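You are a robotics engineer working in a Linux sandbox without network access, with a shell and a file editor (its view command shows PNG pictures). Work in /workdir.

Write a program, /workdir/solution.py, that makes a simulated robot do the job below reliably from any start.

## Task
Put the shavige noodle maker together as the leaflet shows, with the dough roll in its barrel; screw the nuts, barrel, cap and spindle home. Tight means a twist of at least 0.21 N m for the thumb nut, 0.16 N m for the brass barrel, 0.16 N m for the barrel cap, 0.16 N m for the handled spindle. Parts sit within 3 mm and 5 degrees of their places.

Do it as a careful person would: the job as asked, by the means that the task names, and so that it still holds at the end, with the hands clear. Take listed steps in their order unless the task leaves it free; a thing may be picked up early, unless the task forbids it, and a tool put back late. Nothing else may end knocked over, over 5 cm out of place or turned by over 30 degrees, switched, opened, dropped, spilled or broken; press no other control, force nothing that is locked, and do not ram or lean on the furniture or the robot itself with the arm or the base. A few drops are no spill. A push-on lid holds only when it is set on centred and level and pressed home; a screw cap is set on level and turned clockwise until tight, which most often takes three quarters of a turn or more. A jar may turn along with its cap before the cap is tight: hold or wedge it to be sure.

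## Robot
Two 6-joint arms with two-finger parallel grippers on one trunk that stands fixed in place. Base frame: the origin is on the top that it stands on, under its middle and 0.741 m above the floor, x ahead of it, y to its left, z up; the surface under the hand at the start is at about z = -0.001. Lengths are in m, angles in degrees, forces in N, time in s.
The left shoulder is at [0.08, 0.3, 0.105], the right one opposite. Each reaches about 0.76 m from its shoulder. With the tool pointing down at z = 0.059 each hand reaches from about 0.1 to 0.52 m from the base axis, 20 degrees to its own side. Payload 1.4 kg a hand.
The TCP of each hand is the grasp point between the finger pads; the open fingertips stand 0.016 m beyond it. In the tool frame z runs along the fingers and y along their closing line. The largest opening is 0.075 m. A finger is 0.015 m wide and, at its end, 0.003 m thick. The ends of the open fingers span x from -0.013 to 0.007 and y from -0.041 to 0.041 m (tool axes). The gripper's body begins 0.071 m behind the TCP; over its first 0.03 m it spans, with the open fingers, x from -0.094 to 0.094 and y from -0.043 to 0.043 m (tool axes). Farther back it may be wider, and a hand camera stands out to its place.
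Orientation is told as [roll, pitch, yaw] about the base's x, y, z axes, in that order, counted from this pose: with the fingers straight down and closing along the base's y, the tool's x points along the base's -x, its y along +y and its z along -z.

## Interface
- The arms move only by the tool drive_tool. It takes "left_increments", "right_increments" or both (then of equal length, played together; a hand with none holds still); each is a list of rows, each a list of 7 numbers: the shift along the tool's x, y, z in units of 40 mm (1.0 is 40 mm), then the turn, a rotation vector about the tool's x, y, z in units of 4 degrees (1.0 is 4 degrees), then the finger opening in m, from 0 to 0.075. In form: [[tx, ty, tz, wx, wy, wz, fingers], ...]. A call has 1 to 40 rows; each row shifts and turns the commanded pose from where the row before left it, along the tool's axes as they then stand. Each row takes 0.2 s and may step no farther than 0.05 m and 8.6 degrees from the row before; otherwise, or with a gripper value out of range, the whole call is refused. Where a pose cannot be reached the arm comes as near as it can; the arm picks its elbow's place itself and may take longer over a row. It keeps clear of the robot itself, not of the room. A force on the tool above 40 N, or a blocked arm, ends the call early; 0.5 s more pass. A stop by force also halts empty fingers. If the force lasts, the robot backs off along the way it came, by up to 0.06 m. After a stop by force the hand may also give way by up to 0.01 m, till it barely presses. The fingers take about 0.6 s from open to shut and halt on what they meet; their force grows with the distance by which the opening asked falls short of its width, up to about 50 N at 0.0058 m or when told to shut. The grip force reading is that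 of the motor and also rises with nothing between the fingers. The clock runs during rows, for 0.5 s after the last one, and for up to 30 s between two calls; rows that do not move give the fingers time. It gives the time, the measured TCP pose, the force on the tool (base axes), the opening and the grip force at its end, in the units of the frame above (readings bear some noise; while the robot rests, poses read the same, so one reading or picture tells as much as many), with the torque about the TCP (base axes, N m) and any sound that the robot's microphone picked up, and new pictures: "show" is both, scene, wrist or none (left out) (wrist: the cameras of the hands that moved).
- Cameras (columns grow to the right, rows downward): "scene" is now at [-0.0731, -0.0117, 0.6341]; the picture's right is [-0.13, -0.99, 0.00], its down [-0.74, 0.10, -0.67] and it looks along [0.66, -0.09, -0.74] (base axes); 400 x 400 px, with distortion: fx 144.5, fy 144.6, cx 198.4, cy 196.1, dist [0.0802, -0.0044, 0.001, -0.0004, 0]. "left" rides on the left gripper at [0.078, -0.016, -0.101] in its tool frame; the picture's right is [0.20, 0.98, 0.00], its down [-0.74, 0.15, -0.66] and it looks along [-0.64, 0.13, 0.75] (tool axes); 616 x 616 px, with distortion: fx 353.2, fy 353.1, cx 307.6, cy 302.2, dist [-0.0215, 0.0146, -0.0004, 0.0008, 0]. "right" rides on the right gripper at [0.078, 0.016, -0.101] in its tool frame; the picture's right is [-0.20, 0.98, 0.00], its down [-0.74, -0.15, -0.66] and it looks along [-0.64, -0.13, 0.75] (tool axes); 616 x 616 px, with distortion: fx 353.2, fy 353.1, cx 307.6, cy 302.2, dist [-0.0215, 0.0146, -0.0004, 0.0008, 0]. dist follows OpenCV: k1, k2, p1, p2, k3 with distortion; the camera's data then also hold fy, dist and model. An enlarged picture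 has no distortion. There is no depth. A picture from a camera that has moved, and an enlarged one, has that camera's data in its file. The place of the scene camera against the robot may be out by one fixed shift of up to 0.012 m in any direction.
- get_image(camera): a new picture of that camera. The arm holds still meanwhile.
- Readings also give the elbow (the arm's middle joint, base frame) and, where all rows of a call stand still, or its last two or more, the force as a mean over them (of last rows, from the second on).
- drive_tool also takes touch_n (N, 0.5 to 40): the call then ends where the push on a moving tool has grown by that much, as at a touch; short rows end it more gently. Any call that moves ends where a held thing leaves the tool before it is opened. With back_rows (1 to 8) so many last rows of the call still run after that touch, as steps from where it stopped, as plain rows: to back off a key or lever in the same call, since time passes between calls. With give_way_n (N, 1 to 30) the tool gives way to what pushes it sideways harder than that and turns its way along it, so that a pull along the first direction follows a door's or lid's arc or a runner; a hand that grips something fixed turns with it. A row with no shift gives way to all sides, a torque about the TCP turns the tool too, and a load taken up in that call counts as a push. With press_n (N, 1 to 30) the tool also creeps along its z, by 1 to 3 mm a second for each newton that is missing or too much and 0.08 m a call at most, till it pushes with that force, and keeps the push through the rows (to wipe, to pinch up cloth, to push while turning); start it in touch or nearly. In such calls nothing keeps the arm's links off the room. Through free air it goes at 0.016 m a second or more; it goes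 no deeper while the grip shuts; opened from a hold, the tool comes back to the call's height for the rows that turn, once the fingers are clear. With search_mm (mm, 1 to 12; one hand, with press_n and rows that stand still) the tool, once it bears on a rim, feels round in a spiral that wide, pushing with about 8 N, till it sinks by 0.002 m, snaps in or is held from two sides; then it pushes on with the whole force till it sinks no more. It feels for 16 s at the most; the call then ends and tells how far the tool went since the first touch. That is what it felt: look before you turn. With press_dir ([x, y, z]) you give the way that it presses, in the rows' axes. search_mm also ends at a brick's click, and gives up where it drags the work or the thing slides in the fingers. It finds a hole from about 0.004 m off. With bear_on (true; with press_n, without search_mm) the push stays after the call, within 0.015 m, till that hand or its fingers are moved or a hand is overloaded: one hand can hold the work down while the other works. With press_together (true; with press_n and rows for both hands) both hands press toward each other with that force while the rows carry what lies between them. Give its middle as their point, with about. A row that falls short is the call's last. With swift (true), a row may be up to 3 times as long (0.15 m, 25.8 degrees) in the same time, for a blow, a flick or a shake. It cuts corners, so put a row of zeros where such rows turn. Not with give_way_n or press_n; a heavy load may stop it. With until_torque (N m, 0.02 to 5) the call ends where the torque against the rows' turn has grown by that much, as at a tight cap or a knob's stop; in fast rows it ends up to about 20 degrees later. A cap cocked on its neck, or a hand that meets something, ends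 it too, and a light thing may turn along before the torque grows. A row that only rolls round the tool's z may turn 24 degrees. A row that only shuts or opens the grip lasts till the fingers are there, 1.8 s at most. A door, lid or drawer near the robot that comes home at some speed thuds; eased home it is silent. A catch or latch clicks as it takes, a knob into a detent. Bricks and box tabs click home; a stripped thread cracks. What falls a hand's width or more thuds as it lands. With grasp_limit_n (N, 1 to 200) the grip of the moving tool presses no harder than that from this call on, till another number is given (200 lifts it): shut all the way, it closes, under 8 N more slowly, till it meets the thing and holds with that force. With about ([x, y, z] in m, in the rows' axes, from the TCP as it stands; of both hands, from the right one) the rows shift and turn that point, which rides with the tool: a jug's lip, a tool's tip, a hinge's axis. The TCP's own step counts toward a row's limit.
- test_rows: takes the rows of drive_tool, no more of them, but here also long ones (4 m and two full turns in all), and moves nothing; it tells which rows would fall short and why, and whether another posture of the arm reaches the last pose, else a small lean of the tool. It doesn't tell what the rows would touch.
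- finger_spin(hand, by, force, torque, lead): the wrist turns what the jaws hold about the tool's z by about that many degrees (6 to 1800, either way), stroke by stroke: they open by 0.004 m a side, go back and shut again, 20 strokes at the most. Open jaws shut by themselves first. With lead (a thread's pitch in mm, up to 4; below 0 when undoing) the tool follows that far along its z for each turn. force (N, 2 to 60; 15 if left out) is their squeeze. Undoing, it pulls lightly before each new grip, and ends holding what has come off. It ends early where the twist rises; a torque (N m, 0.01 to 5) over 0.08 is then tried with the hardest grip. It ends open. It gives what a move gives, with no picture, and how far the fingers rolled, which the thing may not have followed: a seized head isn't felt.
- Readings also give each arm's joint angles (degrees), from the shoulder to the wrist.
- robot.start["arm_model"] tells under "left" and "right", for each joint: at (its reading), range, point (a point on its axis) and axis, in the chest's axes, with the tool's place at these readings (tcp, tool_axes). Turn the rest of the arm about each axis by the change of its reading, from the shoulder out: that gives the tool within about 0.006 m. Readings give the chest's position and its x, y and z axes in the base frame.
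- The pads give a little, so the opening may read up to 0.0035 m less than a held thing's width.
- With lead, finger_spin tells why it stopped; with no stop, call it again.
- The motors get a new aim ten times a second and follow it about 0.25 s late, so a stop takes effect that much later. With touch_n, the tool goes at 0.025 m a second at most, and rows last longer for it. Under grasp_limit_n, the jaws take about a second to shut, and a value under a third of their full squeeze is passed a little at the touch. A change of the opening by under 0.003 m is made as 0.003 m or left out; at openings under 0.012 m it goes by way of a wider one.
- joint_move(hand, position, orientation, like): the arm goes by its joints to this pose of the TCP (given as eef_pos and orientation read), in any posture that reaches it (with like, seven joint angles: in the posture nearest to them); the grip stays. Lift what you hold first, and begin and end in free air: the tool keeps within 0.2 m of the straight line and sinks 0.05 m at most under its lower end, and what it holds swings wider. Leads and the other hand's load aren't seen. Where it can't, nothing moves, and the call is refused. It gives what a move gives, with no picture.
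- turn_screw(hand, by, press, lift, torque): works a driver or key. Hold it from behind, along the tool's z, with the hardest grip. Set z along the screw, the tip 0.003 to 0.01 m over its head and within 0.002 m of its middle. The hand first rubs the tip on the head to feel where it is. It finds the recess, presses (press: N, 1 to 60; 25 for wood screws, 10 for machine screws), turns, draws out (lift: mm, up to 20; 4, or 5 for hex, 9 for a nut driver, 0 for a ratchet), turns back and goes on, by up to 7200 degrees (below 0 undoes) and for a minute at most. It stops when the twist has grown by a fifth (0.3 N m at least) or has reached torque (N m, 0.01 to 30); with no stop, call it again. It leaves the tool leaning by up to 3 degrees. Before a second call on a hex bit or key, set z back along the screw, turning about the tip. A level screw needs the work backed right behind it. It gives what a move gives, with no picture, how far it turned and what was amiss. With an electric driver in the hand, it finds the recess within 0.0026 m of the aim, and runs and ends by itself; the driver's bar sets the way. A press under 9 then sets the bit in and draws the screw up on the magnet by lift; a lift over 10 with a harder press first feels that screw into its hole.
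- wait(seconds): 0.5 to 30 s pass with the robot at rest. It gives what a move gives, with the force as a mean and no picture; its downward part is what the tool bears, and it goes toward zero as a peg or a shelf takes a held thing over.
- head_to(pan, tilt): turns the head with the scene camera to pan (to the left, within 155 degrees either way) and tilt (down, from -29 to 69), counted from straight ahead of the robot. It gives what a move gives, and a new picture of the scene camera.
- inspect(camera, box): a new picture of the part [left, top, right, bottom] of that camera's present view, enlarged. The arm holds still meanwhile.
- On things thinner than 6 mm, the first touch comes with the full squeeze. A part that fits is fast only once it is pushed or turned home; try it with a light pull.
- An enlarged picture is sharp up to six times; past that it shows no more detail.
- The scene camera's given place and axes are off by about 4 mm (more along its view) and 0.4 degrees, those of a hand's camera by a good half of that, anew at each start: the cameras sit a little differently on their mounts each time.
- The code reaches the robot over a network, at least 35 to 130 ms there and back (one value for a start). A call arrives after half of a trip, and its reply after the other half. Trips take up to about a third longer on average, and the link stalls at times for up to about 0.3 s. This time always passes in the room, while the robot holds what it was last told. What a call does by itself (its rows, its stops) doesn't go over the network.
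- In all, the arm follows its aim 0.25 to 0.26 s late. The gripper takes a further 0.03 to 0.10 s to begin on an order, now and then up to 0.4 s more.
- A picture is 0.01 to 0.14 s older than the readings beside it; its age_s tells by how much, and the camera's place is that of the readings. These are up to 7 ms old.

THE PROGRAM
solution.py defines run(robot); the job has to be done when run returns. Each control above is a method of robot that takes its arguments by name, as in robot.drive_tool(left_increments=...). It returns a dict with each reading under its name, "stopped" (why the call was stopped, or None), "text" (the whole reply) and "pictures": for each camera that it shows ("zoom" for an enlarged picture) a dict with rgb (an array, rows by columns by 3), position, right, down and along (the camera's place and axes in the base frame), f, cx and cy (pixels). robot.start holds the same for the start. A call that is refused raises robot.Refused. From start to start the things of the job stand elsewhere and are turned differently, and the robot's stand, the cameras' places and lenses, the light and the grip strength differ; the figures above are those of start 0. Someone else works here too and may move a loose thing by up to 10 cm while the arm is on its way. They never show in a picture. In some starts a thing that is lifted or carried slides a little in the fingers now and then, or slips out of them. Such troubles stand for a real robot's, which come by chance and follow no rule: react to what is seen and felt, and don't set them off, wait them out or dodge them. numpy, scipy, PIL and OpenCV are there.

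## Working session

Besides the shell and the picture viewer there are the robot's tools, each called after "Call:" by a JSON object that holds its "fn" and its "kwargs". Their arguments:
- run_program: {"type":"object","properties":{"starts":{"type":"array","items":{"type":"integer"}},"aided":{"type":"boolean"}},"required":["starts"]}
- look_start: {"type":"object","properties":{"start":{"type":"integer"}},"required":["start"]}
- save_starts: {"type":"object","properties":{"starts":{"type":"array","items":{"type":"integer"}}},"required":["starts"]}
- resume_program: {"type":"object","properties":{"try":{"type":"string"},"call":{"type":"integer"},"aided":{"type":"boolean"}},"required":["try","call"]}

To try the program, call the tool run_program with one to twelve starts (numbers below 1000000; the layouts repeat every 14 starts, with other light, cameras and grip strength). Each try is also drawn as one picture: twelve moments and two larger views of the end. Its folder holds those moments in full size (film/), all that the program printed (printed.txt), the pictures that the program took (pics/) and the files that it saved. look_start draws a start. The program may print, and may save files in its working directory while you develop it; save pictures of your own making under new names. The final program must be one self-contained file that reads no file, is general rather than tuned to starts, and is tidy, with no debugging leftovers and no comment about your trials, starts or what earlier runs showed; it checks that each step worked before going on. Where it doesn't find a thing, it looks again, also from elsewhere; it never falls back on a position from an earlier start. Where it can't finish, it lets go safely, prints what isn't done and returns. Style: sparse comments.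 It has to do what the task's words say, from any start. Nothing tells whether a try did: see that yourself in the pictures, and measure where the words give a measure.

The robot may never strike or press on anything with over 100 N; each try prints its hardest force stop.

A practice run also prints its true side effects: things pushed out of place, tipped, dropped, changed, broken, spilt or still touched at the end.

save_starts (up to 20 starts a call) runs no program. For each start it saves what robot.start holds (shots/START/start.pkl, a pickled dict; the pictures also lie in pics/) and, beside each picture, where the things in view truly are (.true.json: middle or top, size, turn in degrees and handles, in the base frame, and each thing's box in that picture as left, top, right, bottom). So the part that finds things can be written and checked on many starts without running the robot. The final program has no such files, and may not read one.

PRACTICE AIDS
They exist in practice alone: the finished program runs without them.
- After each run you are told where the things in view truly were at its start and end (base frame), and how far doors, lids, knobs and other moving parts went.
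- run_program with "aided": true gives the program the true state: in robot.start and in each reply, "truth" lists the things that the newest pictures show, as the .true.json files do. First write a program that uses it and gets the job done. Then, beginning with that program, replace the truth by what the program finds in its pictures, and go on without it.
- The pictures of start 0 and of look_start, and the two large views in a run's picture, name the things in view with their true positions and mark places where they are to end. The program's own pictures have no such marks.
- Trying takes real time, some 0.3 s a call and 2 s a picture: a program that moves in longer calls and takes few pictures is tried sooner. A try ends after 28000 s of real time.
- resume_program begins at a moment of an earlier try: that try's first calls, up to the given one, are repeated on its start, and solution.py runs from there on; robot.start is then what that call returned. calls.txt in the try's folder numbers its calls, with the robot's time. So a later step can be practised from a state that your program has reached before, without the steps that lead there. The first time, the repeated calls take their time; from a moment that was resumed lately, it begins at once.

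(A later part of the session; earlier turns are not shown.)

```bash
cd /workdir && cat dev/m_hands.py
```

```text
from l_plan import *

SQUEEZE = {"cup": 15, "leg": 25, "collar": 40, "nut": 25, "sieve": 20, "barrel": 40, "dough": 3.5, "piston": 45,
           "cap": 40, "spindle": 40}
WITNESSED = ("spindle",)


def tilt(pose):
    return norm(swing(pose[:3, 2], Z))


def grips(arm, part, width):
    return width - (9 if part.kind == "dough" else 5) * MM < arm.width < width + 3 * MM


class Hands(Planner):
    """Picking parts up, setting them down and fitting them, guided by the hands' cameras."""

    def __init__(self, robot):
        super().__init__(robot)
        self.leaning = np.zeros(3)

    def check(self, arm, part, shift):
        """Measure a part anew; tells whether it is still there."""
        view = self.look(arm, around([part], (3 * shift + 4) * MM))
        turn = 4 * (part.kind in PERIODS or abs(part.pose[2, 2]) < 0.9)
        guesses = [turned(part.pose, part.centre, Z * yaw * DEG) for yaw in {0, -1.5 * turn, 1.5 * turn}]
        fit = self.match(part, view, spread((shift, shift, 2), (2, 2, turn)), guesses, thorough=True)
        self.debug("check", view, [part], fit)
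        part.sure = fit.score > LEAST.get(part.kind, 0.5)
        if part.sure:
            change, axis = gap(part.pose, fit.pose), part.pose[:3, 2] * (part.kind not in PERIODS)
            part.pose = nudged(part.pose, change - np.r_[0, 0, 0, axis] * (change[3:] @ axis))
        return part.sure

    def pick(self, arm, part, number):
        hold, width = self.holds[part.kind].tools[number], self.holds[part.kind].widths[number]
        self.make_way(arm)
        arm.opening = self.holds[part.kind].openings[number]
        self.shunned.append(part.pose @ hold)
        self.travel(arm, self.escape(arm, part.pose @ hold)[-1])
        if not self.check(arm, part, 6):
            raise Trouble("the %s is not where it was" % part.kind)
        if self.clearance(arm, arm.chain.inverse(part.pose @ hold)[None], self.hand(arm), [part]) < -MM:
            raise Trouble("no room to take the %s that way" % part.kind)
        self.close_in(arm, part.pose @ hold)
        if not self.check(arm, part, 2):
            raise Trouble("the %s has been moved" % part.kind)
        for slack in (1, 1, 1, 1.5, 2, 2.5):
            miss = gap(arm.tool, part.pose @ hold)
            self.log("miss", miss / TWIST)
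            if norm(miss[:3] / (1.5, 1.5, 1)) < slack * MM:
                break
            arm.nudge(arm.tool, miss, (0.9, 0.9, 0.6, 1.5, 1.5, 1.5) * TWIST)
        miss, part.sure = gap(arm.tool, part.pose @ hold)[:3] @ arm.tool[:3, :3], False
        if norm(miss) > 5 * MM:
            raise Trouble("the fingers do not get around the %s" % part.kind)
        arm.shut(SQUEEZE[part.kind])
        self.log("shut", arm.width / MM)
        if not grips(arm, part, width):
            raise Trouble("the fingers did not close on the %s" % part.kind)
        arm.load, part.hold, part.width, part.source, part.witness = part, number, width, part.pose, None
        part.anchor = part.grip = shifted(inv(hold), miss * (1, 0, 1))
        self.withdraw(arm)

    def release(self, arm):
        width = arm.load.width
        arm.unload()
        arm.open(width + GAP)
        if arm.width < arm.opening - 4 * MM:
            # Fingers that are wedged in the work would carry it off.
            arm.open(arm.width - 3 * MM)
        self.withdraw(arm)

    def squash(self, part, view, prior):
        """Give a soft part the shape that it shows between the pads."""
        closing, shapes = part.anchor[1, :3], []
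        for share in np.arange(0.04, 0.2, 0.012):
            part.solids = [Group(SHAPES[part.kind], frame(R=np.eye(3) - share * np.outer(closing, closing)))]
            shapes.append((self.match(part, view, prior, [part.pose]).score, part.solids))
        part.solids = max(shapes, key=lambda shape: shape[0])[1]

    def track_load(self, arm, view, search):
        """Measure how the held part sits: the pads keep it centred, but it may shift and swivel between them."""
        part, pad, closing = arm.load, apply(arm.tool, PAD), arm.tool[:3, 1]
        part.pose, anchor = arm.tool @ part.grip, arm.tool @ part.anchor
        axis = arm.tool[:3, 2] if part.kind == "spindle" else anchor[:3, 2]
        effect = np.kron(np.eye(2), np.array([np.cross(closing, axis), closing, axis]).T)
        effect[:3, 3:] = np.cross(effect[:3, :3].T, anchor[:3, 3] - pad).T
        swivels = 4 if part.kind == "spindle" else 0.8, 4, 3 * (part.kind in PERIODS)
        # The size of the squashed dough does not tell its distance.
        prior = effect @ spread((2.5 * (part.kind != "dough"), 0.5, 2.5), swivels) @ effect.T
        if part.kind == "dough" and search:
            self.squash(part, view, prior)
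        fit = self.match(part, view, prior, [part.pose] * search, anchor)
        if fit.score < 0.55:
            guesses = [turned(anchor, pad, closing * swivel * DEG) @ frame(R=rot(Z * spin * DEG))
                       for swivel in range(-18, 19, 6) for spin in (range(-12, 13, 4) if part.kind in PERIODS else [0])]
            swivelled = self.match(part, view, 1.5 * prior, guesses)
            fit = swivelled if swivelled.score > fit.score + 0.025 else fit
        self.debug("held", view, [part], fit)
        if fit.score < 0.3 or not grips(arm, part, part.width):
            raise Trouble("the %s does not show in the hand" % part.kind)
        part.pose = fit.pose
        if part.kind == "spindle":
            part.pose = trace_thread(fit.pose, view, unit(np.cross(fit.pose[:3, 2], part.centre - view.pose[:3, 3])))
        part.grip = inv(arm.tool) @ part.pose

    def level(self):
        return frame(np.r_[self.base.pose[:2, 3], self.table], rot(Z * heading(self.base.pose[:3, 0])))

    def track_work(self, guide, view, shift):
        """Measure where the work stands, by one of its parts."""
        anchor = self.level() @ inv(self.base.pose) @ guide.pose
        fit = self.match(guide, view, spread((shift, shift, 1.3), (0.3, 0.3, 0.5)), [anchor] * (shift > 1), anchor)
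        self.debug("target", view, [guide], fit)
        if fit.seen < 0.04:
            return
        self.base.sure = fit.score > 0.35
        if not self.base.sure:
            raise Trouble("the %s is not where it was" % guide.kind)
        self.shift(self.built, fit.pose @ inv(guide.pose) @ self.base.pose)

    def call_witness(self, arm, guide):
        """Bring the other hand's camera to where it sees the held part and the guide from the side."""
        other, points = self.other(arm), apply(arm.tool @ arm.load.grip, arm.load.skin[::4])
        middle = points.mean(0)
        choices = self.viewpoints(other, middle, 0.2, 0.55, 0.15, 6000, (-10, 110))
        if other.ready and len(choices):
            cameras = other.chain.forward(choices) @ other.mount
            eyes, rays = cameras[:, :3, 3], inv(cameras) @ guide.pose[:, 3]
            across = abs(np.cross(unit(eyes - middle), self.camera(arm)[:3, 3] - middle)[:, 2])
            shown = [1 - hidden(gripper(arm.tool, arm.width), eye, points).mean() for eye in eyes]
            framed = abs(rays[:, :2]).max(1) < 0.68 * rays[:, 2]
            self.travel(other, choices[(across * shown * (0.1 + framed)).argmax()])
            arm.regain_aim()
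            arm.load.witness, other.adrift = other, True

    def cross_check(self, arm, guide):
        """Let the witness measure what the holding hand sees poorly: how far from it the held part is, and leans."""
        part = arm.load
        view = self.look(part.witness, around([part, guide], 0.012)).behind(gripper(arm.tool, arm.width))
        fit = self.match(guide, view, spread(3, 0.3), [guide.pose])
        self.debug("side", view, [guide], fit)
        if fit.score > 0.45 and fit.seen > 0.1:
            view.pose = guide.pose @ inv(fit.pose) @ view.pose
            axes = np.kron(np.eye(2), rot(Z * heading(part.centre - self.camera(arm)[:3, 3])))
            guesses = [turned(part.pose, part.centre, axes[:3, 1] * lean * DEG) for lean in range(-6, 7, 3)]
            prior = axes @ spread((3, 0, 1.5), (0, 3, 3 * (part.kind == "spindle"))) @ axes.T
            fit = self.match(part, view, prior, guesses)
            self.debug("cross", view, [part], fit)
            if fit.score > 0.45 and fit.seen > 0.3:
                part.pose = fit.pose
            if part.kind == "spindle":
                part.pose = trace_thread(part.pose, view, axes[:3, 0])
            part.grip = inv(arm.tool) @ part.pose
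            self.log("grip", gap(part.anchor, part.grip) / TWIST)

    def compare(self, arm, guide, shift):
        """Measure the held part and the one it is to meet in one picture."""
        arm.load.pose = arm.tool @ arm.load.grip
        view = self.look(arm, around([arm.load, guide], (3 * shift + 3) * MM))
        self.track_load(arm, view, shift > 1)
        self.track_work(guide, view, shift)
        if arm.load.witness:
            self.cross_check(arm, guide)

    def miss(self, arm, goal):
        part = arm.load
        part.pose = arm.tool @ part.grip
        miss = gap(part.pose, goal)
        if part.kind != "collar":
            miss[3:] = swing(part.pose[:3, 2], goal[:3, 2])
        return miss

    def bring(self, arm, goal, pace, free):
        twist = self.miss(arm, goal)
        arm.straight(nudged(arm.load.pose, twist) @ inv(arm.load.grip), pace, free)

    def align(self, arm, guide, place):
        """Bring the held part to a place given in the frame of the guide."""
        tolerance = (0.45, 0.45, 1.5, 1.2, 1.2, 0.45 if arm.load.kind == "collar" else 20) * TWIST
        for attempt in range(14):
            self.compare(arm, guide, 1)
            miss = self.miss(arm, guide.pose @ place)
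            self.log("align", miss / TWIST)
            if norm(miss / tolerance) < 1.6 + 0.1 * attempt:
                return
            arm.nudge(arm.load.pose, miss, tolerance)
        raise Trouble("the %s will not line up" % arm.load.kind)

    def enter(self, arm, guide, place, depth):
        """Dip the held part below a place at the mouth; tells whether it went in."""
        for attempt in range(3):
            miss = self.miss(arm, guide.pose @ place) * (1, 1, 1, 0, 0, 0)
            miss[2] -= depth
            arm.nudge(arm.load.pose, miss, (0.4, 0.4, 1, 2.5, 2.5, 2) * TWIST, False)
            self.compare(arm, guide, 1)
            miss = self.miss(arm, guide.pose @ place)
            self.log("enter", miss / TWIST, arm.force)
            if miss[2] > 0.5 * depth and norm(miss[:2]) < 3 * MM:
                return True
        return False

    def tamp(self, arm, seat):
        """The dough lands aslant: press it level, too lightly to dent it, and prop the piston against its leaning."""
        for aside, height in ((0, -10), (3.5, 3), (3.5, -2)):
            self.bring(arm, shifted(seat, (aside * self.leaning + height * Z) * MM), 0.3, False)
            self.log("tamp", self.miss(arm, seat) / TWIST, arm.force)

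    def insert(self, arm, guide, seat, mouth, let_go):
        """Lower the held part through the mouth and let go of it, at these heights over its seat."""
        part, seat = arm.load, inv(guide.pose) @ seat

        def over(height):
            return guide.pose @ shifted(seat, Z * height)

        self.shunned.append(over(let_go + 3 * MM) @ inv(part.grip))
        self.travel(arm, self.escape(arm, over(mouth + 0.01) @ inv(part.grip), 1)[-1])
        if part.kind in WITNESSED:
            self.call_witness(arm, guide)
        self.compare(arm, guide, 3)
        self.close_in(arm, over(mouth + 0.007) @ inv(part.grip), 1)
        for attempt in range(4):
            self.align(arm, guide, shifted(seat, Z * (mouth + 0.003)))
            if self.enter(arm, guide, shifted(seat, Z * mouth), min(mouth - let_go + MM, 0.005)):
                self.bring(arm, over(let_go - (5 if part.kind == "piston" else 1) * MM), 0.3, False)
                miss = self.miss(arm, over(let_go))
                self.log("lowered", miss / TWIST, arm.force)
                if max(norm(miss[:2]), -miss[2]) < 5 * MM:
                    break
            self.bring(arm, over(mouth + 0.007), 0.3, False)
            if attempt and not part.witness:
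                self.call_witness(arm, guide)
            self.compare(arm, guide, 2)
        else:
            raise Trouble("the %s does not go in" % part.kind)
        for _ in range(3 * (part.kind == "dough")):
            miss = self.miss(arm, over(let_go))
            if norm(miss[:2]) > MM:
                arm.nudge(part.pose, miss, (0.5, 0.5, 2, 1.2, 1.2, 20) * TWIST)
        if part.kind == "piston":
            self.tamp(arm, over(0))
        if part.kind == "spindle":
            twists = frame(R=rot(np.outer(np.arange(1, 7) * -5 * DEG, Z)))
            tools = nudged(part.pose, self.miss(arm, over(let_go - 2 * MM))) @ twists @ inv(part.grip)
            arm.follow(arm.chain.inverse(tools), 0.5, False)
        self.release(arm)
        self.make_way(arm)

    def set_down(self, arm, pose):
        """Put the held part on the table, making up for its swivel in the fingers as far as there is room."""
        part = arm.load
        self.make_way(arm)
        self.shunned.append(pose @ inv(part.anchor))
        self.travel(arm, self.escape(arm, pose @ inv(part.anchor), 4)[-1])
        part.pose = arm.tool @ part.grip
        self.track_load(arm, self.look(arm, around([part], 0.012)), True)
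        poses = line(pose @ inv(part.anchor) @ part.grip, pose, 6)[::-1]
        poses[:, 2, 3] = self.table - (poses[:, 2, :3] @ part.skin.T).min(1)
        q = arm.chain.inverse(poses @ inv(part.grip))
        best = poses[np.minimum(self.clearance(arm, q, arm.hull.hand(arm.width), [part]), MM).argmax()]
        self.close_in(arm, best @ inv(part.grip), 3)
        miss = gap(arm.tool @ part.grip, shifted(best, -1.5 * MM * Z))
        self.log("set down", miss / TWIST)
        if miss[2] < -MM:
            arm.nudge(arm.tool @ part.grip, miss * (0, 0, 1, 0, 0, 0), TWIST, False)
        self.release(arm)
        part.pose = pose
        self.check(arm, part, 6)
```

```bash
cd /workdir && cat dev/o_job.py
```

```text
from n_screw import *

# In the leaflet's order: the part, the one it is sighted against, the height of its seat over the base,
# the heights over that seat at which it enters and is let go, and the pitch of its thread (mm).
STEPS = ([("cup", "base", 12, 4, 0, 0)] + 3 * [("leg", "base", 12, 83, 0, 0)] + [("collar", "base", 72, 23, 0, 0)]
         + 3 * [("nut", "base", 80, 15, 7.5, 1.25)]
         + [("sieve", "collar", 88, 4, 0, 0), ("barrel", "collar", 80, 20, 6, 3), ("dough", "barrel", 100, 55, 38, 0),
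            ("piston", "barrel", 136, 19, 0, 0), ("cap", "barrel", 143, 12, 9, 3), ("spindle", "cap", 164, 20, 16, 4)])


class Job(Screwing):
    """The whole assembly, step by step."""

    def __init__(self, robot):
        super().__init__(robot)
        self.done, self.part, self.place, self.fittings = 0, None, None, 0

    def prepare(self):
        """Find the base, calibrate the arms on it and find the parts."""
        pan = min(max(self.robot.start["head pan, tilt"][0], -28), 28)
        self.lens = self.robot.head_to(pan=pan, tilt=58)["pictures"]["scene"]
        for _ in range(2):
            self.things, self.built, self.sightings, self.scene_fix = list(self.plates), [], [], np.eye(4)
            self.plan = self.overview(Plan(self.camera(None)[:3, 3], self.table))
            self.take_stock(self.plan, ["base"])
            self.map_clutter()
            self.seek(["base"], afresh=False)
            self.sight_base(None, self.plan, spread(8, 2))
            for arm in self.arms:
                self.make_way(arm)
                self.calibrate(arm)
            if all(arm.ready for arm in self.arms):
                break
        self.things = self.plates + self.built
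        self.plan.pose, self.plan.table = self.scene_fix @ self.plan.pose, self.table
        self.take_stock(self.plan, LOOKS)
        self.map_clutter()
        self.seek(BANDS, afresh=False)

    def goal(self, kind, seat, mouth, let_go):
        poses = shifted(seat, Z * (let_go + 3 * MM)) @ spins(120 if kind == "collar" else 10)
        station = self.station(kind, poses, mouth + 0.007 - let_go, [self.part])
        if kind == "spindle":
            outward = np.array([heading(seat[:3, 3] - arm.chain.points[0]) for arm in self.arms])
            askew = wrap(heading(poses[:, :3, 0].T) - outward[:, None] - 25 * DEG, np.pi)
            twisted = np.max([np.roll(station.costs, k, 1) for k in range(4)], 0)
            return Station(poses, twisted + (askew[..., None] / (30 * DEG)) ** 4)
        if kind in ("leg", "collar", "nut"):
            # The thin studs can only be sighted from well above.
            leans = np.arccos(-self.holds[kind].tools[:, 2, 2].clip(-1, 1))
            return Station(poses, station.costs + (np.maximum(leans - 25 * DEG, 0) / (6 * DEG)) ** 2)
        return station

    def fetch(self, kind, height, mouth, let_go):
        """Get a part into a hand that can fit it, and choose its place on the base; gives the arm."""
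        self.place = None
        for _ in range(7):
            for thing in [t for t in self.things if not t.sure and t not in self.built]:
                self.lose(thing)
            self.seek([kind])
            parts = [t for t in self.things if t.kind == kind and t not in self.built]
            seats = [self.base.pose @ shifted(T, Z * height) for T in (STUDS if LOOKS[kind][0] > 1 else [np.eye(4)])]
            taken = [t.pose[:3, 3] for t in self.built if t.kind == kind]
            seats = [seat for seat in seats if all(norm(seat[:3, 3] - spot) > 0.02 for spot in taken)]
            starts = [self.rest(part, part.pose, self.holds[kind].spin) for part in parts]
            goals = [self.goal(kind, seat, mouth, let_go) for seat in seats]
            costs = np.minimum([[(start.best + goal.best).min() for goal in goals] for start in starts], 50)
            i, j = min(zip(*linear_sum_assignment(costs)), key=lambda ij: (parts[ij[0]] is not self.part, costs[ij]))
            side, hold, station = self.next_move(parts[i], starts[i], goals[j])
            arm, self.part, parts[i].pose = self.arms[side], parts[i], starts[i].pose(side, hold)
            self.pick(arm, self.part, hold)
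            if station is goals[j]:
                self.place = inv(self.base.pose) @ shifted(station.pose(side, hold), -Z * (let_go + 3 * MM))
                return arm
            self.set_down(arm, station.pose(side, hold))
        raise Trouble("the %s does not come to hand" % kind)

    def off_seat(self):
        return inv(self.base.pose @ self.place) @ self.part.pose

    def confirm(self, arm, guide, rest):
        """Gives the arm that sees the part in its place, at most that high over its seat; looks twice if need be."""
        part, expected = self.part, inv(self.base.pose) @ self.part.pose
        for slant in (50 * DEG, 25 * DEG):
            arm = arm or self.hover(part.centre, slant)
            part.pose = self.base.pose @ expected
            if arm and self.gauge(arm, part, guide, 90):
                off, loose = self.off_seat(), 3 if part in self.built or part.kind == "dough" else 1
                self.log("off seat", part.kind, off[:3, 3] / MM, tilt(off) / DEG)
                self.leaning = unit(part.pose[:3, 2] * (1, 1, 0))
                degrees = min(1.5 + self.fittings / 2, 4.5) if part.kind == "piston" else 4 * loose
                if max(norm(off[:2, 3]), off[2, 3] - rest) < 2.5 * MM * loose and tilt(off) < degrees * DEG:
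                    return arm
            arm = None
        return None

    def step(self, kind, guide, *sizes):
        height, mouth, let_go, pitch = np.multiply(sizes, MM)
        guide, rest, arm = next(t for t in self.built if t.kind == guide), let_go * (pitch > 0), None
        self.shift(self.built, self.level())
        if self.place is not None and norm(self.off_seat()[:2, 3]) < 0.06:
            if self.part not in self.built:
                self.part.pose = self.base.pose @ shifted(self.place, Z * rest)
            arm = self.confirm(None, guide, rest)
        del self.built[self.done + 1:]
        if not arm:
            arm = self.fetch(kind, height, mouth, let_go)
            self.insert(arm, guide, self.base.pose @ self.place, mouth, let_go)
            self.fittings += 1
            self.part.pose = self.base.pose @ shifted(self.place, Z * rest)
            arm = self.confirm(arm if kind != "spindle" else None, guide, rest)
            if not arm:
                self.place = None
                raise Trouble("the %s does not sit right" % kind)
            self.part.pose[2, 3] += rest - pitch / 12 * (kind == "spindle") - self.off_seat()[2, 3]
        self.built.append(self.part)
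        if pitch:
            self.screw(arm, self.part, guide, self.place, pitch)
        if kind != "spindle":
            self.part.pose = self.base.pose @ self.place
        self.done, self.part, self.place, self.fittings, self.shunned = self.done + 1, None, None, 0, []

    def put_away(self, arm):
        part, side = arm.load, self.arms.index(arm)
        for tilts in ((0, 90) if part.kind != "spindle" else (90,), (0, 180)):
            station = min(self.stops(part, tilts), key=lambda s: s.best[side, part.hold] + 3 * tilt(s.poses[0]))
            if station.best[side, part.hold] < np.inf:
                return self.set_down(arm, station.pose(side, part.hold))
        return self.set_down(arm, part.source)

    def find_work(self):
        """Look for the base, with all that is on it, from above."""
        plan = self.glance(self.base.pose[:3, 3])
        if plan:
            solids = [Group(t.solids, inv(self.base.pose) @ t.pose) for t in self.built]
            guesses = self.level() @ frame(R=rot(np.outer(np.arange(-56, 57, 8) * DEG, Z)))
            fit = locate(solids, guesses, spread((40, 40, 1), (0.3, 0.3, 4)), [plan], keep=6)
            self.log("work", fit.score, gap(self.base.pose, fit.pose) / TWIST)
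            if fit.score > 0.4:
                self.shift(self.built, fit.pose)

    def recover(self):
        """Empty the hands, back them off and make sure of where the work stands."""
        for arm in self.arms:
            if arm.load and not grips(arm, arm.load, arm.load.width):
                arm.unload()
            if arm.gape and not arm.load:
                arm.open(arm.gape)
            if self.clearance(arm, arm.q[None], self.hand(arm), [arm.load]) < 0.01:
                self.withdraw(arm)
            if arm.load:
                self.put_away(arm)
        if self.built and not self.base.sure:
            self.find_work()

    def persist(self, tries, action, *args):
        for attempt in range(1, tries + 1):
            try:
                if attempt > 1:
                    self.recover()
                return action(*args)
            except (Trouble, ValueError, self.robot.Refused) as trouble:
                self.log("TROUBLE", trouble)
                if attempt == tries:
                    raise
                print("Trying again: %s." % trouble)

    def raise_hands(self):
        for arm in self.arms:
            over = arm.chain.points[0] * (1, 1, 0) + (0.32, 0, 0.27)
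            arm.follow([arm.chain.inverse(frame(over, grip_axes(0, 35 * DEG)))])

    def clear_hands(self):
        for arm in self.arms:
            if arm.load or arm.gape:
                raise Trouble("the %s hand still holds on" % arm.side)
            self.park(arm)

    def assemble(self):
        self.persist(2, self.raise_hands)
        self.persist(3, self.prepare)
        self.save("0")
        for step in STEPS:
            self.log("STEP", self.done, step[0])
            self.persist(8, self.step, *step)
            self.save(str(self.done))


def run(robot):
    job = Job(robot)
    for stage in (job.assemble, lambda: job.persist(4, job.clear_hands)):
        try:
            stage()
        except (Trouble, ValueError, robot.Refused) as trouble:
            print("Stopped: %s." % trouble)
    if job.done < len(STEPS):
        print("Not done: %s." % ", ".join(step[0] for step in STEPS[job.done:]))
    else:
        print("The noodle maker is put together.")
```

```bash
cd /workdir && cat dev/j_find.py dev/k_survey.py
```

```text
from i_sight import *

# Number, colour of the main body and least score of a fit, in the order of the search.
LOOKS = {"base": (1, "grey", 0.5), "saucer": (1, "blue", 0.3), "collar": (1, "warm", 0.4), "barrel": (1, "warm", 0.5),
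         "cap": (1, "warm", 0.5), "holder": (1, "warm", 0.45), "spindle": (1, "warm", 0.28), "leg": (3, "warm", 0.55),
         "piston": (1, "warm", 0.71), "cup": (1, "grey", 0.6), "dough": (1, "pale", 0.7), "sieve": (1, "grey", 0.72),
         "nut": (3, "grey", 0.68)}
# The tilts, other than upright, at which a part can lie on the table.
TILTS = {"cup": (90, 180), "leg": (90,), "collar": (180,), "nut": (47, 90, 180), "sieve": (90, 180),
         "barrel": (94, 180), "dough": (90,), "piston": (90, 142, 180), "cap": (90, 136, 180), "spindle": (90,)}
FLAT = ("plate", "saucer")
STALE = 0.6
LEAST = {"spindle": 0.35}


def resting(kind, tilt, yaw):
    R = rot(Z * yaw * DEG) @ rot(Y * tilt * DEG) @ rot(Z * 90 * DEG * (kind == "spindle"))
    return frame(-Z * (SKINS[kind] @ R[2]).min(), R)


def headings(kind, tilt, step):
    return range(0, 360 if tilt % 180 else PERIODS.get(kind, 1), step)


class Plan(View):
    """Pictures taken from one place, redrawn as if the camera looked straight down, a millimetre to the pixel."""

    CORNER = np.array([-0.03, -1.16])
    SIZE = (800, 2320)

    def __init__(self, eye, table):
        self.table, self.pose = table, frame(eye, np.array([Y, X, -Z]).T)
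        self.f, self.centre = (eye[2] - table) / MM, (eye[:2] - self.CORNER)[::-1] / MM
        self.wipe()

    def wipe(self):
        self.rgb, self.fresh = np.zeros(self.SIZE + (3,), np.uint8), np.ones(self.SIZE, bool)
        self.valid, self.own = np.zeros((2,) + self.SIZE, bool)
        return self

    def paste(self, view, clear):
        square = np.float32([(0, 0), (1, 0), (1, 1), (0, 1)]) * 20 + len(view.rgb) / 2
        warp = cv2.getPerspectiveTransform(square, np.float32(self.project(view.on_plane(square, self.table))))
        inside = cv2.warpPerspective(np.full(view.rgb.shape[:2], 255, np.uint8), warp, self.SIZE[::-1]) == 255
        new = inside & clear & ~self.valid
        ahead = self.on_plane(np.argwhere(new)[:, ::-1], self.table) - view.pose[:3, 3]
        new[new] = ahead @ view.pose[:3, 2] > 0
        self.rgb[new], self.valid[new] = cv2.warpPerspective(view.rgb, warp, self.SIZE[::-1])[new], True

    def finish(self):
        """Sort the pixels by how they differ from the bare table around them."""
        View.__init__(self, self.rgb, self.f, self.centre, self.pose, valid=ndimage.binary_erosion(self.valid, None, 3))
        tones = cv2.transform(np.log(cv2.GaussianBlur(np.float32(self.rgb), (0, 0), 1.0) + 6),
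                              np.array([(1 / 3, 1 / 3, 1 / 3), (1, 0, -1), (0.5, -1, 0.5)]))
        tones -= np.median(tones[::4, ::4][self.valid[::4, ::4]], 0)
        for blur, limit in ((20, 0.4), (8, 0.2)):
            bare = np.float32(self.valid & (abs(tones) < (limit, 0.15, 0.08)).all(2))[::4, ::4]
            ground = cv2.GaussianBlur(tones[::4, ::4] * bare[..., None], (0, 0), blur)
            tones -= cv2.resize(ground / (cv2.GaussianBlur(bare, (0, 0), blur)[..., None] + 0.02), self.SIZE[::-1])
        light, warmth, tint = np.moveaxis(tones * self.valid[..., None], 2, 0)
        self.colours = {"warm": warmth > 0.42, "blue": warmth < -0.14, "grey": (warmth < 0.42) & (abs(tint) < 0.25),
                        "pale": (light > 0.12) & (warmth < 0.42) & (abs(tint) < 0.25)}
        self.covered = (light > 0.25) | (light < -0.8) | (abs(warmth) > 0.25) | (abs(tint) > 0.2)
        self.rims = cv2.morphologyEx(np.uint8(self.covered | (light > 0.16)), cv2.MORPH_CLOSE, np.ones((5, 5))) > 0
        solid = cv2.dilate(np.uint8(self.rims), np.ones((4, 4)))[::4, ::4]
        solid = np.uint8(ndimage.binary_fill_holes(np.pad(solid, ((0, 40), (0, 0)), "edge")))
        core = cv2.morphologyEx(solid, cv2.MORPH_OPEN, np.ones((33, 33)))
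        self.core, self.large = (cv2.resize(mask[:-40], self.SIZE[::-1]) > 0
                                 for mask in (core, cv2.dilate(core, np.ones((15, 15))) & solid))
        return self

    def at(self, mask, points):
        u, v = np.moveaxis(np.round(self.project(points)).astype(int), -1, 0)
        return mask[np.clip(v, 0, self.SIZE[0] - 1), np.clip(u, 0, self.SIZE[1] - 1)]

    def where(self, test, height=0):
        """The pixels whose rays, at that height over the table, pass a test."""
        points = self.on_plane(np.mgrid[2:self.SIZE[1]:4, 2:self.SIZE[0]:4].T, self.table + height)
        return cv2.resize(255 * np.uint8(test(points.reshape(-1, 3))).reshape(len(points), -1), self.SIZE[::-1]) == 255

    def mark_fresh(self, first):
        """Mark where a part may have come to lie since the first overview."""
        if self.pose is first.pose:
            change = np.subtract(*(np.log(cv2.GaussianBlur(np.float32(p.rgb), (0, 0), 1.5) + 6) for p in (self, first)))
            change -= np.median(change[::4, ::4][(self.valid & first.valid)[::4, ::4]], 0)
            self.fresh = cv2.morphologyEx(np.uint8(abs(change).max(2) > 0.09), cv2.MORPH_CLOSE, np.ones((11, 11))) > 0
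            self.fresh |= first.own
        else:
            for height in (0, 0.012, 0.025):
                self.fresh &= self.where(lambda points: first.at(first.own | ~first.rims, points), height)

    def silhouette(self, things, margin):
        mask = np.zeros(self.SIZE, np.uint8)
        for thing in things:
            thickness = 2 * margin + 16 * (thing.kind == "plate")
            for hull in HULLS[thing.kind]:
                rim = cv2.convexHull(np.int32(self.project(apply(thing.pose, hull)) + 0.5))
                cv2.polylines(cv2.fillConvexPoly(mask, rim, 1), [rim], True, 1, thickness)
        return mask > 0

    def sweep(self, solids, pose, shifts):
        """How well the outline of a body lies on edges, for each of the level shifts."""
        bare = copy.copy(self)
        bare.valid = np.broadcast_to(True, self.SIZE)
        line, maps = Outline(solids, shifted(pose, shifts.mean(0)), bare), self.edge_maps(3)
        steps, score = np.float32(shifts - shifts.mean(0))[:, :2].T, np.zeros(len(shifts))
        for points, keep in ((30, len(shifts)), (200, len(shifts) // 20 + 20)):
            pick, best = slice(None, None, len(line.weights) // points + 1), np.argsort(-score)[:keep]
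            where = np.float32(line.flow[pick, :, :2]) @ steps[:, best] + np.float32(line.pixels[pick, :, None])
            u, v = np.moveaxis(np.int32(where / 3 + 1.5), 1, 0)
            hits = maps.take((line.bins[pick, None] * maps.shape[1] + v) * maps.shape[2] + u, mode="clip")
            score[:] = 0
            score[best] = line.weights[pick] @ hits / (line.weights[pick].sum() + 0.1)
        return score

    def candidates(self, kind, known, tumbled):
        """Fits of that kind of thing wherever its colour shows, the best first."""
        colour, solids, eye = LOOKS[kind][1], SHAPES[kind], self.pose[:3, 3]
        supports = FLAT + ("base",) * tumbled
        free = self.valid & ~self.large & ~self.silhouette([t for t in known if t.kind not in supports], 2)
        mask, showing = self.colours[colour] & free, self.covered | self.colours["pale"]
        stray = showing & free & ~self.silhouette(known, 3)
        tinted, anything = (np.where(free, np.float32(m), 0.6) for m in (mask, showing))
        body, skin = (p[::len(p) // 60 + 1] for p in (solids[0].skin(6 * MM), SKINS[kind]))

        def likeness(pose, shifts=np.zeros(3)):
            a, b, c = (self.at(m, apply(pose, p) + shifts[..., None, :]).mean(-1)
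                       for m, p in ((tinted, body), (anything, skin), (self.fresh, skin)))
            return (np.minimum(1, a / 0.55) * (np.minimum(1, b / 0.85) ** 2 if colour == "warm" else 1)
                    * np.interp(c, (0.25, 0.6), (STALE, 1)))

        spots, starts = 3 * np.argwhere(ndimage.binary_dilation(mask[::3, ::3], None, 7 if kind in PERIODS else 2)), []
        for tilt in (0,) + TILTS.get(kind, ())[:9 if tumbled else kind in ("barrel", "spindle")]:
            for yaw in headings(kind, tilt, 8):
                rest = shifted(resting(kind, tilt, yaw), Z * self.table)
                middle = apply(rest, skin.mean(0))
                shifts = self.on_plane(spots[:, ::-1], middle[2]) - middle
                tiles = spots // (400 if kind == "base" else 200 if tilt or kind in PERIODS else 100) @ [1, 8]
                for group in (shifts[tiles == tile] for tile in np.unique(tiles)):
                    score = self.sweep(solids, rest, group)
                    score[score > 0] *= likeness(rest, group[score > 0])
                    for _ in range(3):
                        starts.append((score.max(), shifted(rest, group[score.argmax()])))
                        score[norm(group - group[score.argmax()], axis=1) < 0.012] = 0
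        fits = []
        for _, start in sorted(starts, key=lambda s: -s[0])[:60]:
            thing = Thing(kind, start)
            if len(fits) > 24 or any(norm(gap(start, f.pose) / TWIST) < 9 for f in fits):
                continue
            view = self.behind([(t.solids, t.pose) for t in known if t.kind not in FLAT and in_line(eye, t, thing)])
            turn = 6 * (kind in PERIODS or abs(start[2, 2]) < 0.9)
            prior = spread(9 if kind == "base" else (4, 4, 2), (1.5, 1.5, turn))
            fit = Fit(solids, start, prior, [view], (3, 2, 1.4, 0.8))
            thing.pose = fit.pose
            rim = self.silhouette([thing], 4) & ~self.silhouette([thing], 2)
            fit.score *= likeness(fit.pose) * min(1, fit.seen / 0.6) * min(1, 1.2 - stray[rim].sum() / (rim.sum() + 1))
            fit.score *= 1 if start[2, 2] > 0.9 else 0.95
            fits.append(fit)
        return sorted(fits, key=lambda fit: -fit.score)
from j_find import *

ASIDE, FOLDED, INWARD = np.array([(-128, 32, 38, 80, 90, 0), (-20, -20, 75, 80, 90, 0), (45, 32, 38, 80, 90, 0)]) * DEG


class Survey(Sight):
    """Finding the parts, and mapping whatever else stands on the table."""

    def __init__(self, robot):
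        super().__init__(robot)
        self.plan, self.refuted, self.last_seen = None, [], {}

    def park(self, arm, inward=False):
        posture = INWARD if inward else ASIDE if arm.span(ASIDE) < self.SPAN else FOLDED
        if abs(arm.q - posture).max() > 6 * DEG:
            self.travel(arm, posture)

    def make_way(self, arm):
        self.park(self.other(arm))

    def unshaded(self, plan, holder=None):
        """The pixels that the robot itself does not hide."""
        mask, rays = np.ones(plan.SIZE, np.uint8), unit(np.array(box(*[(-1, 0, 1)] * 3), float))
        groups = [(POLE[:2] if holder is None else POLE, 0.012)]
        for arm in self.arms:
            *links, hand = arm.hull.balls(arm.q, arm.hull.hand(arm.width))
            groups += [(link, 0.014) for link in (links[:3] if arm is holder else links)]
            groups += [] if arm is holder else [(hand[::-3], 0.018)]
        for balls, margin in groups:
            for rim in balls[:, None, :3] + (balls[:, None, 3:] + margin) * rays:
                if rim[:, 2].max() < plan.pose[2, 3] - 0.02:
                    cv2.fillConvexPoly(mask, cv2.convexHull(np.int32(plan.project(rim))), 0)
        return mask > 0

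    def overview(self, plan):
        """Piece the table together from the scene camera while the arms stand aside."""
        cells = plan.on_plane(np.mgrid[5:plan.SIZE[1]:10, 5:plan.SIZE[0]:10].T.reshape(-1, 2), self.table)
        pixels, size = self.raw_pixels(None, cells), len(self.lens["rgb"])
        reach = np.min([norm(cells - arm.chain.points[0], axis=1) for arm in self.arms], 0)
        wanted, tiles = (reach < 0.86) & (abs(pixels / size - 0.5).max(1) < 0.49), pixels // (size / 6.4) @ [1, 8]
        for inward in (None, *self.arms):
            for arm in sorted(self.arms, key=lambda a: a is inward):
                self.park(arm, arm is inward)
            clear = self.unshaded(plan)
            todo = wanted & (clear & ~plan.valid)[5::10, 5::10].ravel()
            for tile in np.unique(tiles[todo]):
                if (todo & (tiles == tile)).sum() > 8:
                    plan.paste(self.look(None, cells[todo & (tiles == tile)]), clear)
        return plan.finish()

    def hover(self, point, slant):
        """Bring the nearer hand that gets there to where it sees the point from about that far off the vertical."""
        for arm in self.nearest(point):
            self.make_way(arm)
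            arm.opening = OPEN
            choices = self.viewpoints(arm, point, 0.24 - 0.08 * slant, 0.42 - 0.15 * slant, 0.12)
            if len(choices):
                eyes = (arm.chain.forward(choices) @ arm.mount)[:, :3, 3]
                self.travel(arm, choices[abs(np.arccos(unit(eyes - point)[:, 2]) - slant).argmin()])
                return arm
        return None

    def glance(self, place):
        """The table around a place, from above."""
        point = np.r_[place[:2], self.table]
        arm = self.hover(point, 0)
        if not arm:
            return None
        view = self.look(arm, point + np.array(box((-0.17, 0.17), (-0.17, 0.17), (0,))))
        plan = Plan(view.pose[:3, 3], self.table)
        plan.paste(view, self.unshaded(plan, arm) & plan.where(view.sees))
        return plan.finish()

    def missing(self, kinds):
        return [kind for kind in kinds if sum(t.kind == kind for t in self.things) < LOOKS[kind][0]]

    def lose(self, thing):
        self.things.remove(thing)
        self.refuted.append(thing)
        self.last_seen[thing.kind] = thing.centre

    def identify(self, thing, views):
        """Try a part in each way that it can lie, and keep the pose that the views agree on best."""
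        point, options = thing.centre, []
        ground = self.table + 0.012 * (norm(point[:2] - self.base.pose[:2, 3]) < 0.082)
        for tilt in (0,) + TILTS[thing.kind]:
            poses = [resting(thing.kind, tilt, yaw) for yaw in headings(thing.kind, tilt, 10)]
            poses = [shifted(pose, np.r_[(point - apply(pose, thing.middle))[:2], ground]) for pose in poses]
            for view in views:
                fit = self.match(thing, view, spread((8, 8, 3), (2, 2, 5 * (len(poses) > 1))), poses, thorough=True)
                fits = [fit if other is view else self.match(thing, other, spread(2, 2), [fit.pose]) for other in views]
                options.append((sum(f.evidence for f in fits), fit.pose))
        thing.evidence, thing.pose = max(options, key=lambda option: option[0], default=(0, thing.pose))
        self.log("identify", thing.kind, thing.evidence, thing.centre / MM, np.arccos(thing.pose[2, 2]) / DEG, np.array([o[0] for o in options]).round())

    def examine(self, thing):
        """Take two close looks at what seems to be a part."""
        ball, views = thing.centre + (thing.reach + 0.028) * np.vstack([np.eye(3), -np.eye(3)]), []
        for slant in (10 * DEG, 45 * DEG):
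            arm = self.hover(thing.centre, slant)
            if arm:
                views.append(self.look(arm, ball))
                self.debug("examined", views[-1], [thing], Fit(thing.solids, thing.pose, spread(1, 1), views[-1:]))
        self.identify(thing, views)

    def take_stock(self, plan, kinds):
        for kind in self.missing(kinds):
            found, lost = [], [t.centre for t in self.refuted if t.kind == kind]
            for fit in plan.candidates(kind, self.things, bool(lost)):
                thing = Thing(kind, fit.pose)
                doubts = sum(norm(centre - thing.centre) < 0.015 for centre in lost)
                if kind == "spindle" and fit.pose[2, 2] > 0.9:
                    feet = [apply(t.pose, 6 * MM * Z) for t in self.things if t.kind == "holder"]
                    if feet and norm(feet[0][:2] - thing.centre[:2]) < 0.02:
                        thing.pose[:3, 3] = feet[0]
                    else:
                        doubts += 3
                found.append((fit.score * 0.8 ** doubts / (STALE if lost else 1), thing))
            tried = []
            for score, thing in sorted(found, key=lambda f: -f[0]):
                if (score < LOOKS[kind][2] or len(tried) > 2 or not self.missing([kind])
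                        or any(norm(t.centre - thing.centre) < 0.02 for t in self.things + tried if t.kind == kind)):
                    continue
                self.log("found", kind, score, thing.centre / MM, thing.pose[:3, 2])
                if lost:
                    self.examine(thing)
                if lost and thing.evidence < 9:
                    tried.append(thing)
                else:
                    self.admit(thing, 4 if lost else 11)
            self.refuted += tried
        self.debug_plan(plan)

    def admit(self, thing, margin):
        self.things.append(thing)
        self.plan.own |= self.plan.silhouette([thing], margin)
        thing.evidence = 0
        if thing.kind == "base":
            self.built.append(thing)
            self.table = self.plan.table = thing.pose[2, 3]

    def map_clutter(self):
        """Distances to all else that the overview shows: small things are taken as low, large ones as leaning back."""
        plan, known = self.plan, self.plan.own | self.plan.silhouette(self.plates, 11)
        small = ndimage.binary_fill_holes(plan.rims & ~known & ~plan.large) & ~known
        small = cv2.morphologyEx(np.uint8(small), cv2.MORPH_OPEN, np.ones((9, 9))) > 0
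        self.corner = np.r_[plan.CORNER, self.table]
        cells = self.corner + self.CELL * np.moveaxis(np.mgrid[:100, :290, :40], 0, -1)
        heights = cells[..., 2] - self.table
        depth = self.CELL * plan.at(plan.core, cells[:, :, :1]).cumsum(0)
        standing = np.logical_and.accumulate(plan.at(plan.large | ~plan.valid, cells), 2) & (heights < 2.5 * depth)
        taken = standing | plan.at(small, cells) & (heights < 0.045) & ~plan.at(known, cells[:, :, :1])
        taken[-1] = True
        self.clutter = np.float32(ndimage.distance_transform_edt(~taken) - 0.4) * self.CELL

    def seek(self, kinds, afresh=True):
        """Look for what is missing over the whole table, then from the hands: where it was lost, and place by place."""
        near = [self.last_seen[kind] for kind in self.missing(kinds) if kind in self.last_seen]
        blind = [scale * thing.centre for thing in self.built[:1] for scale in (1.35, 1)]
        blind += [(0.14, -0.42), (0.14, 0.42), (0.1, 0)]
        across = self.arms[0].workplace[1] + 0.24 * np.array([0, -1, 1, -2, 2, -3, 3])
        grid = [(x, y) for x in (0.45, 0.25, 0.6, 0.06) for y in across]
        for count, place in enumerate([None] * afresh + near + blind + grid):
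            if not self.missing(kinds):
                return
            plan = self.overview(copy.copy(self.plan).wipe()) if place is None else self.glance(place)
            if plan:
                if near:
                    plan.mark_fresh(self.plan)
                self.take_stock(plan, kinds if near else LOOKS)
                for thing in sorted(self.refuted, key=lambda t: -t.evidence):
                    if thing.evidence > max(9 - count, 4.5) and thing.kind in self.missing(kinds):
                        self.admit(thing, 4)
                self.map_clutter()
        if self.missing(kinds):
            raise Trouble("no %s is to be found" % self.missing(kinds)[0])
```

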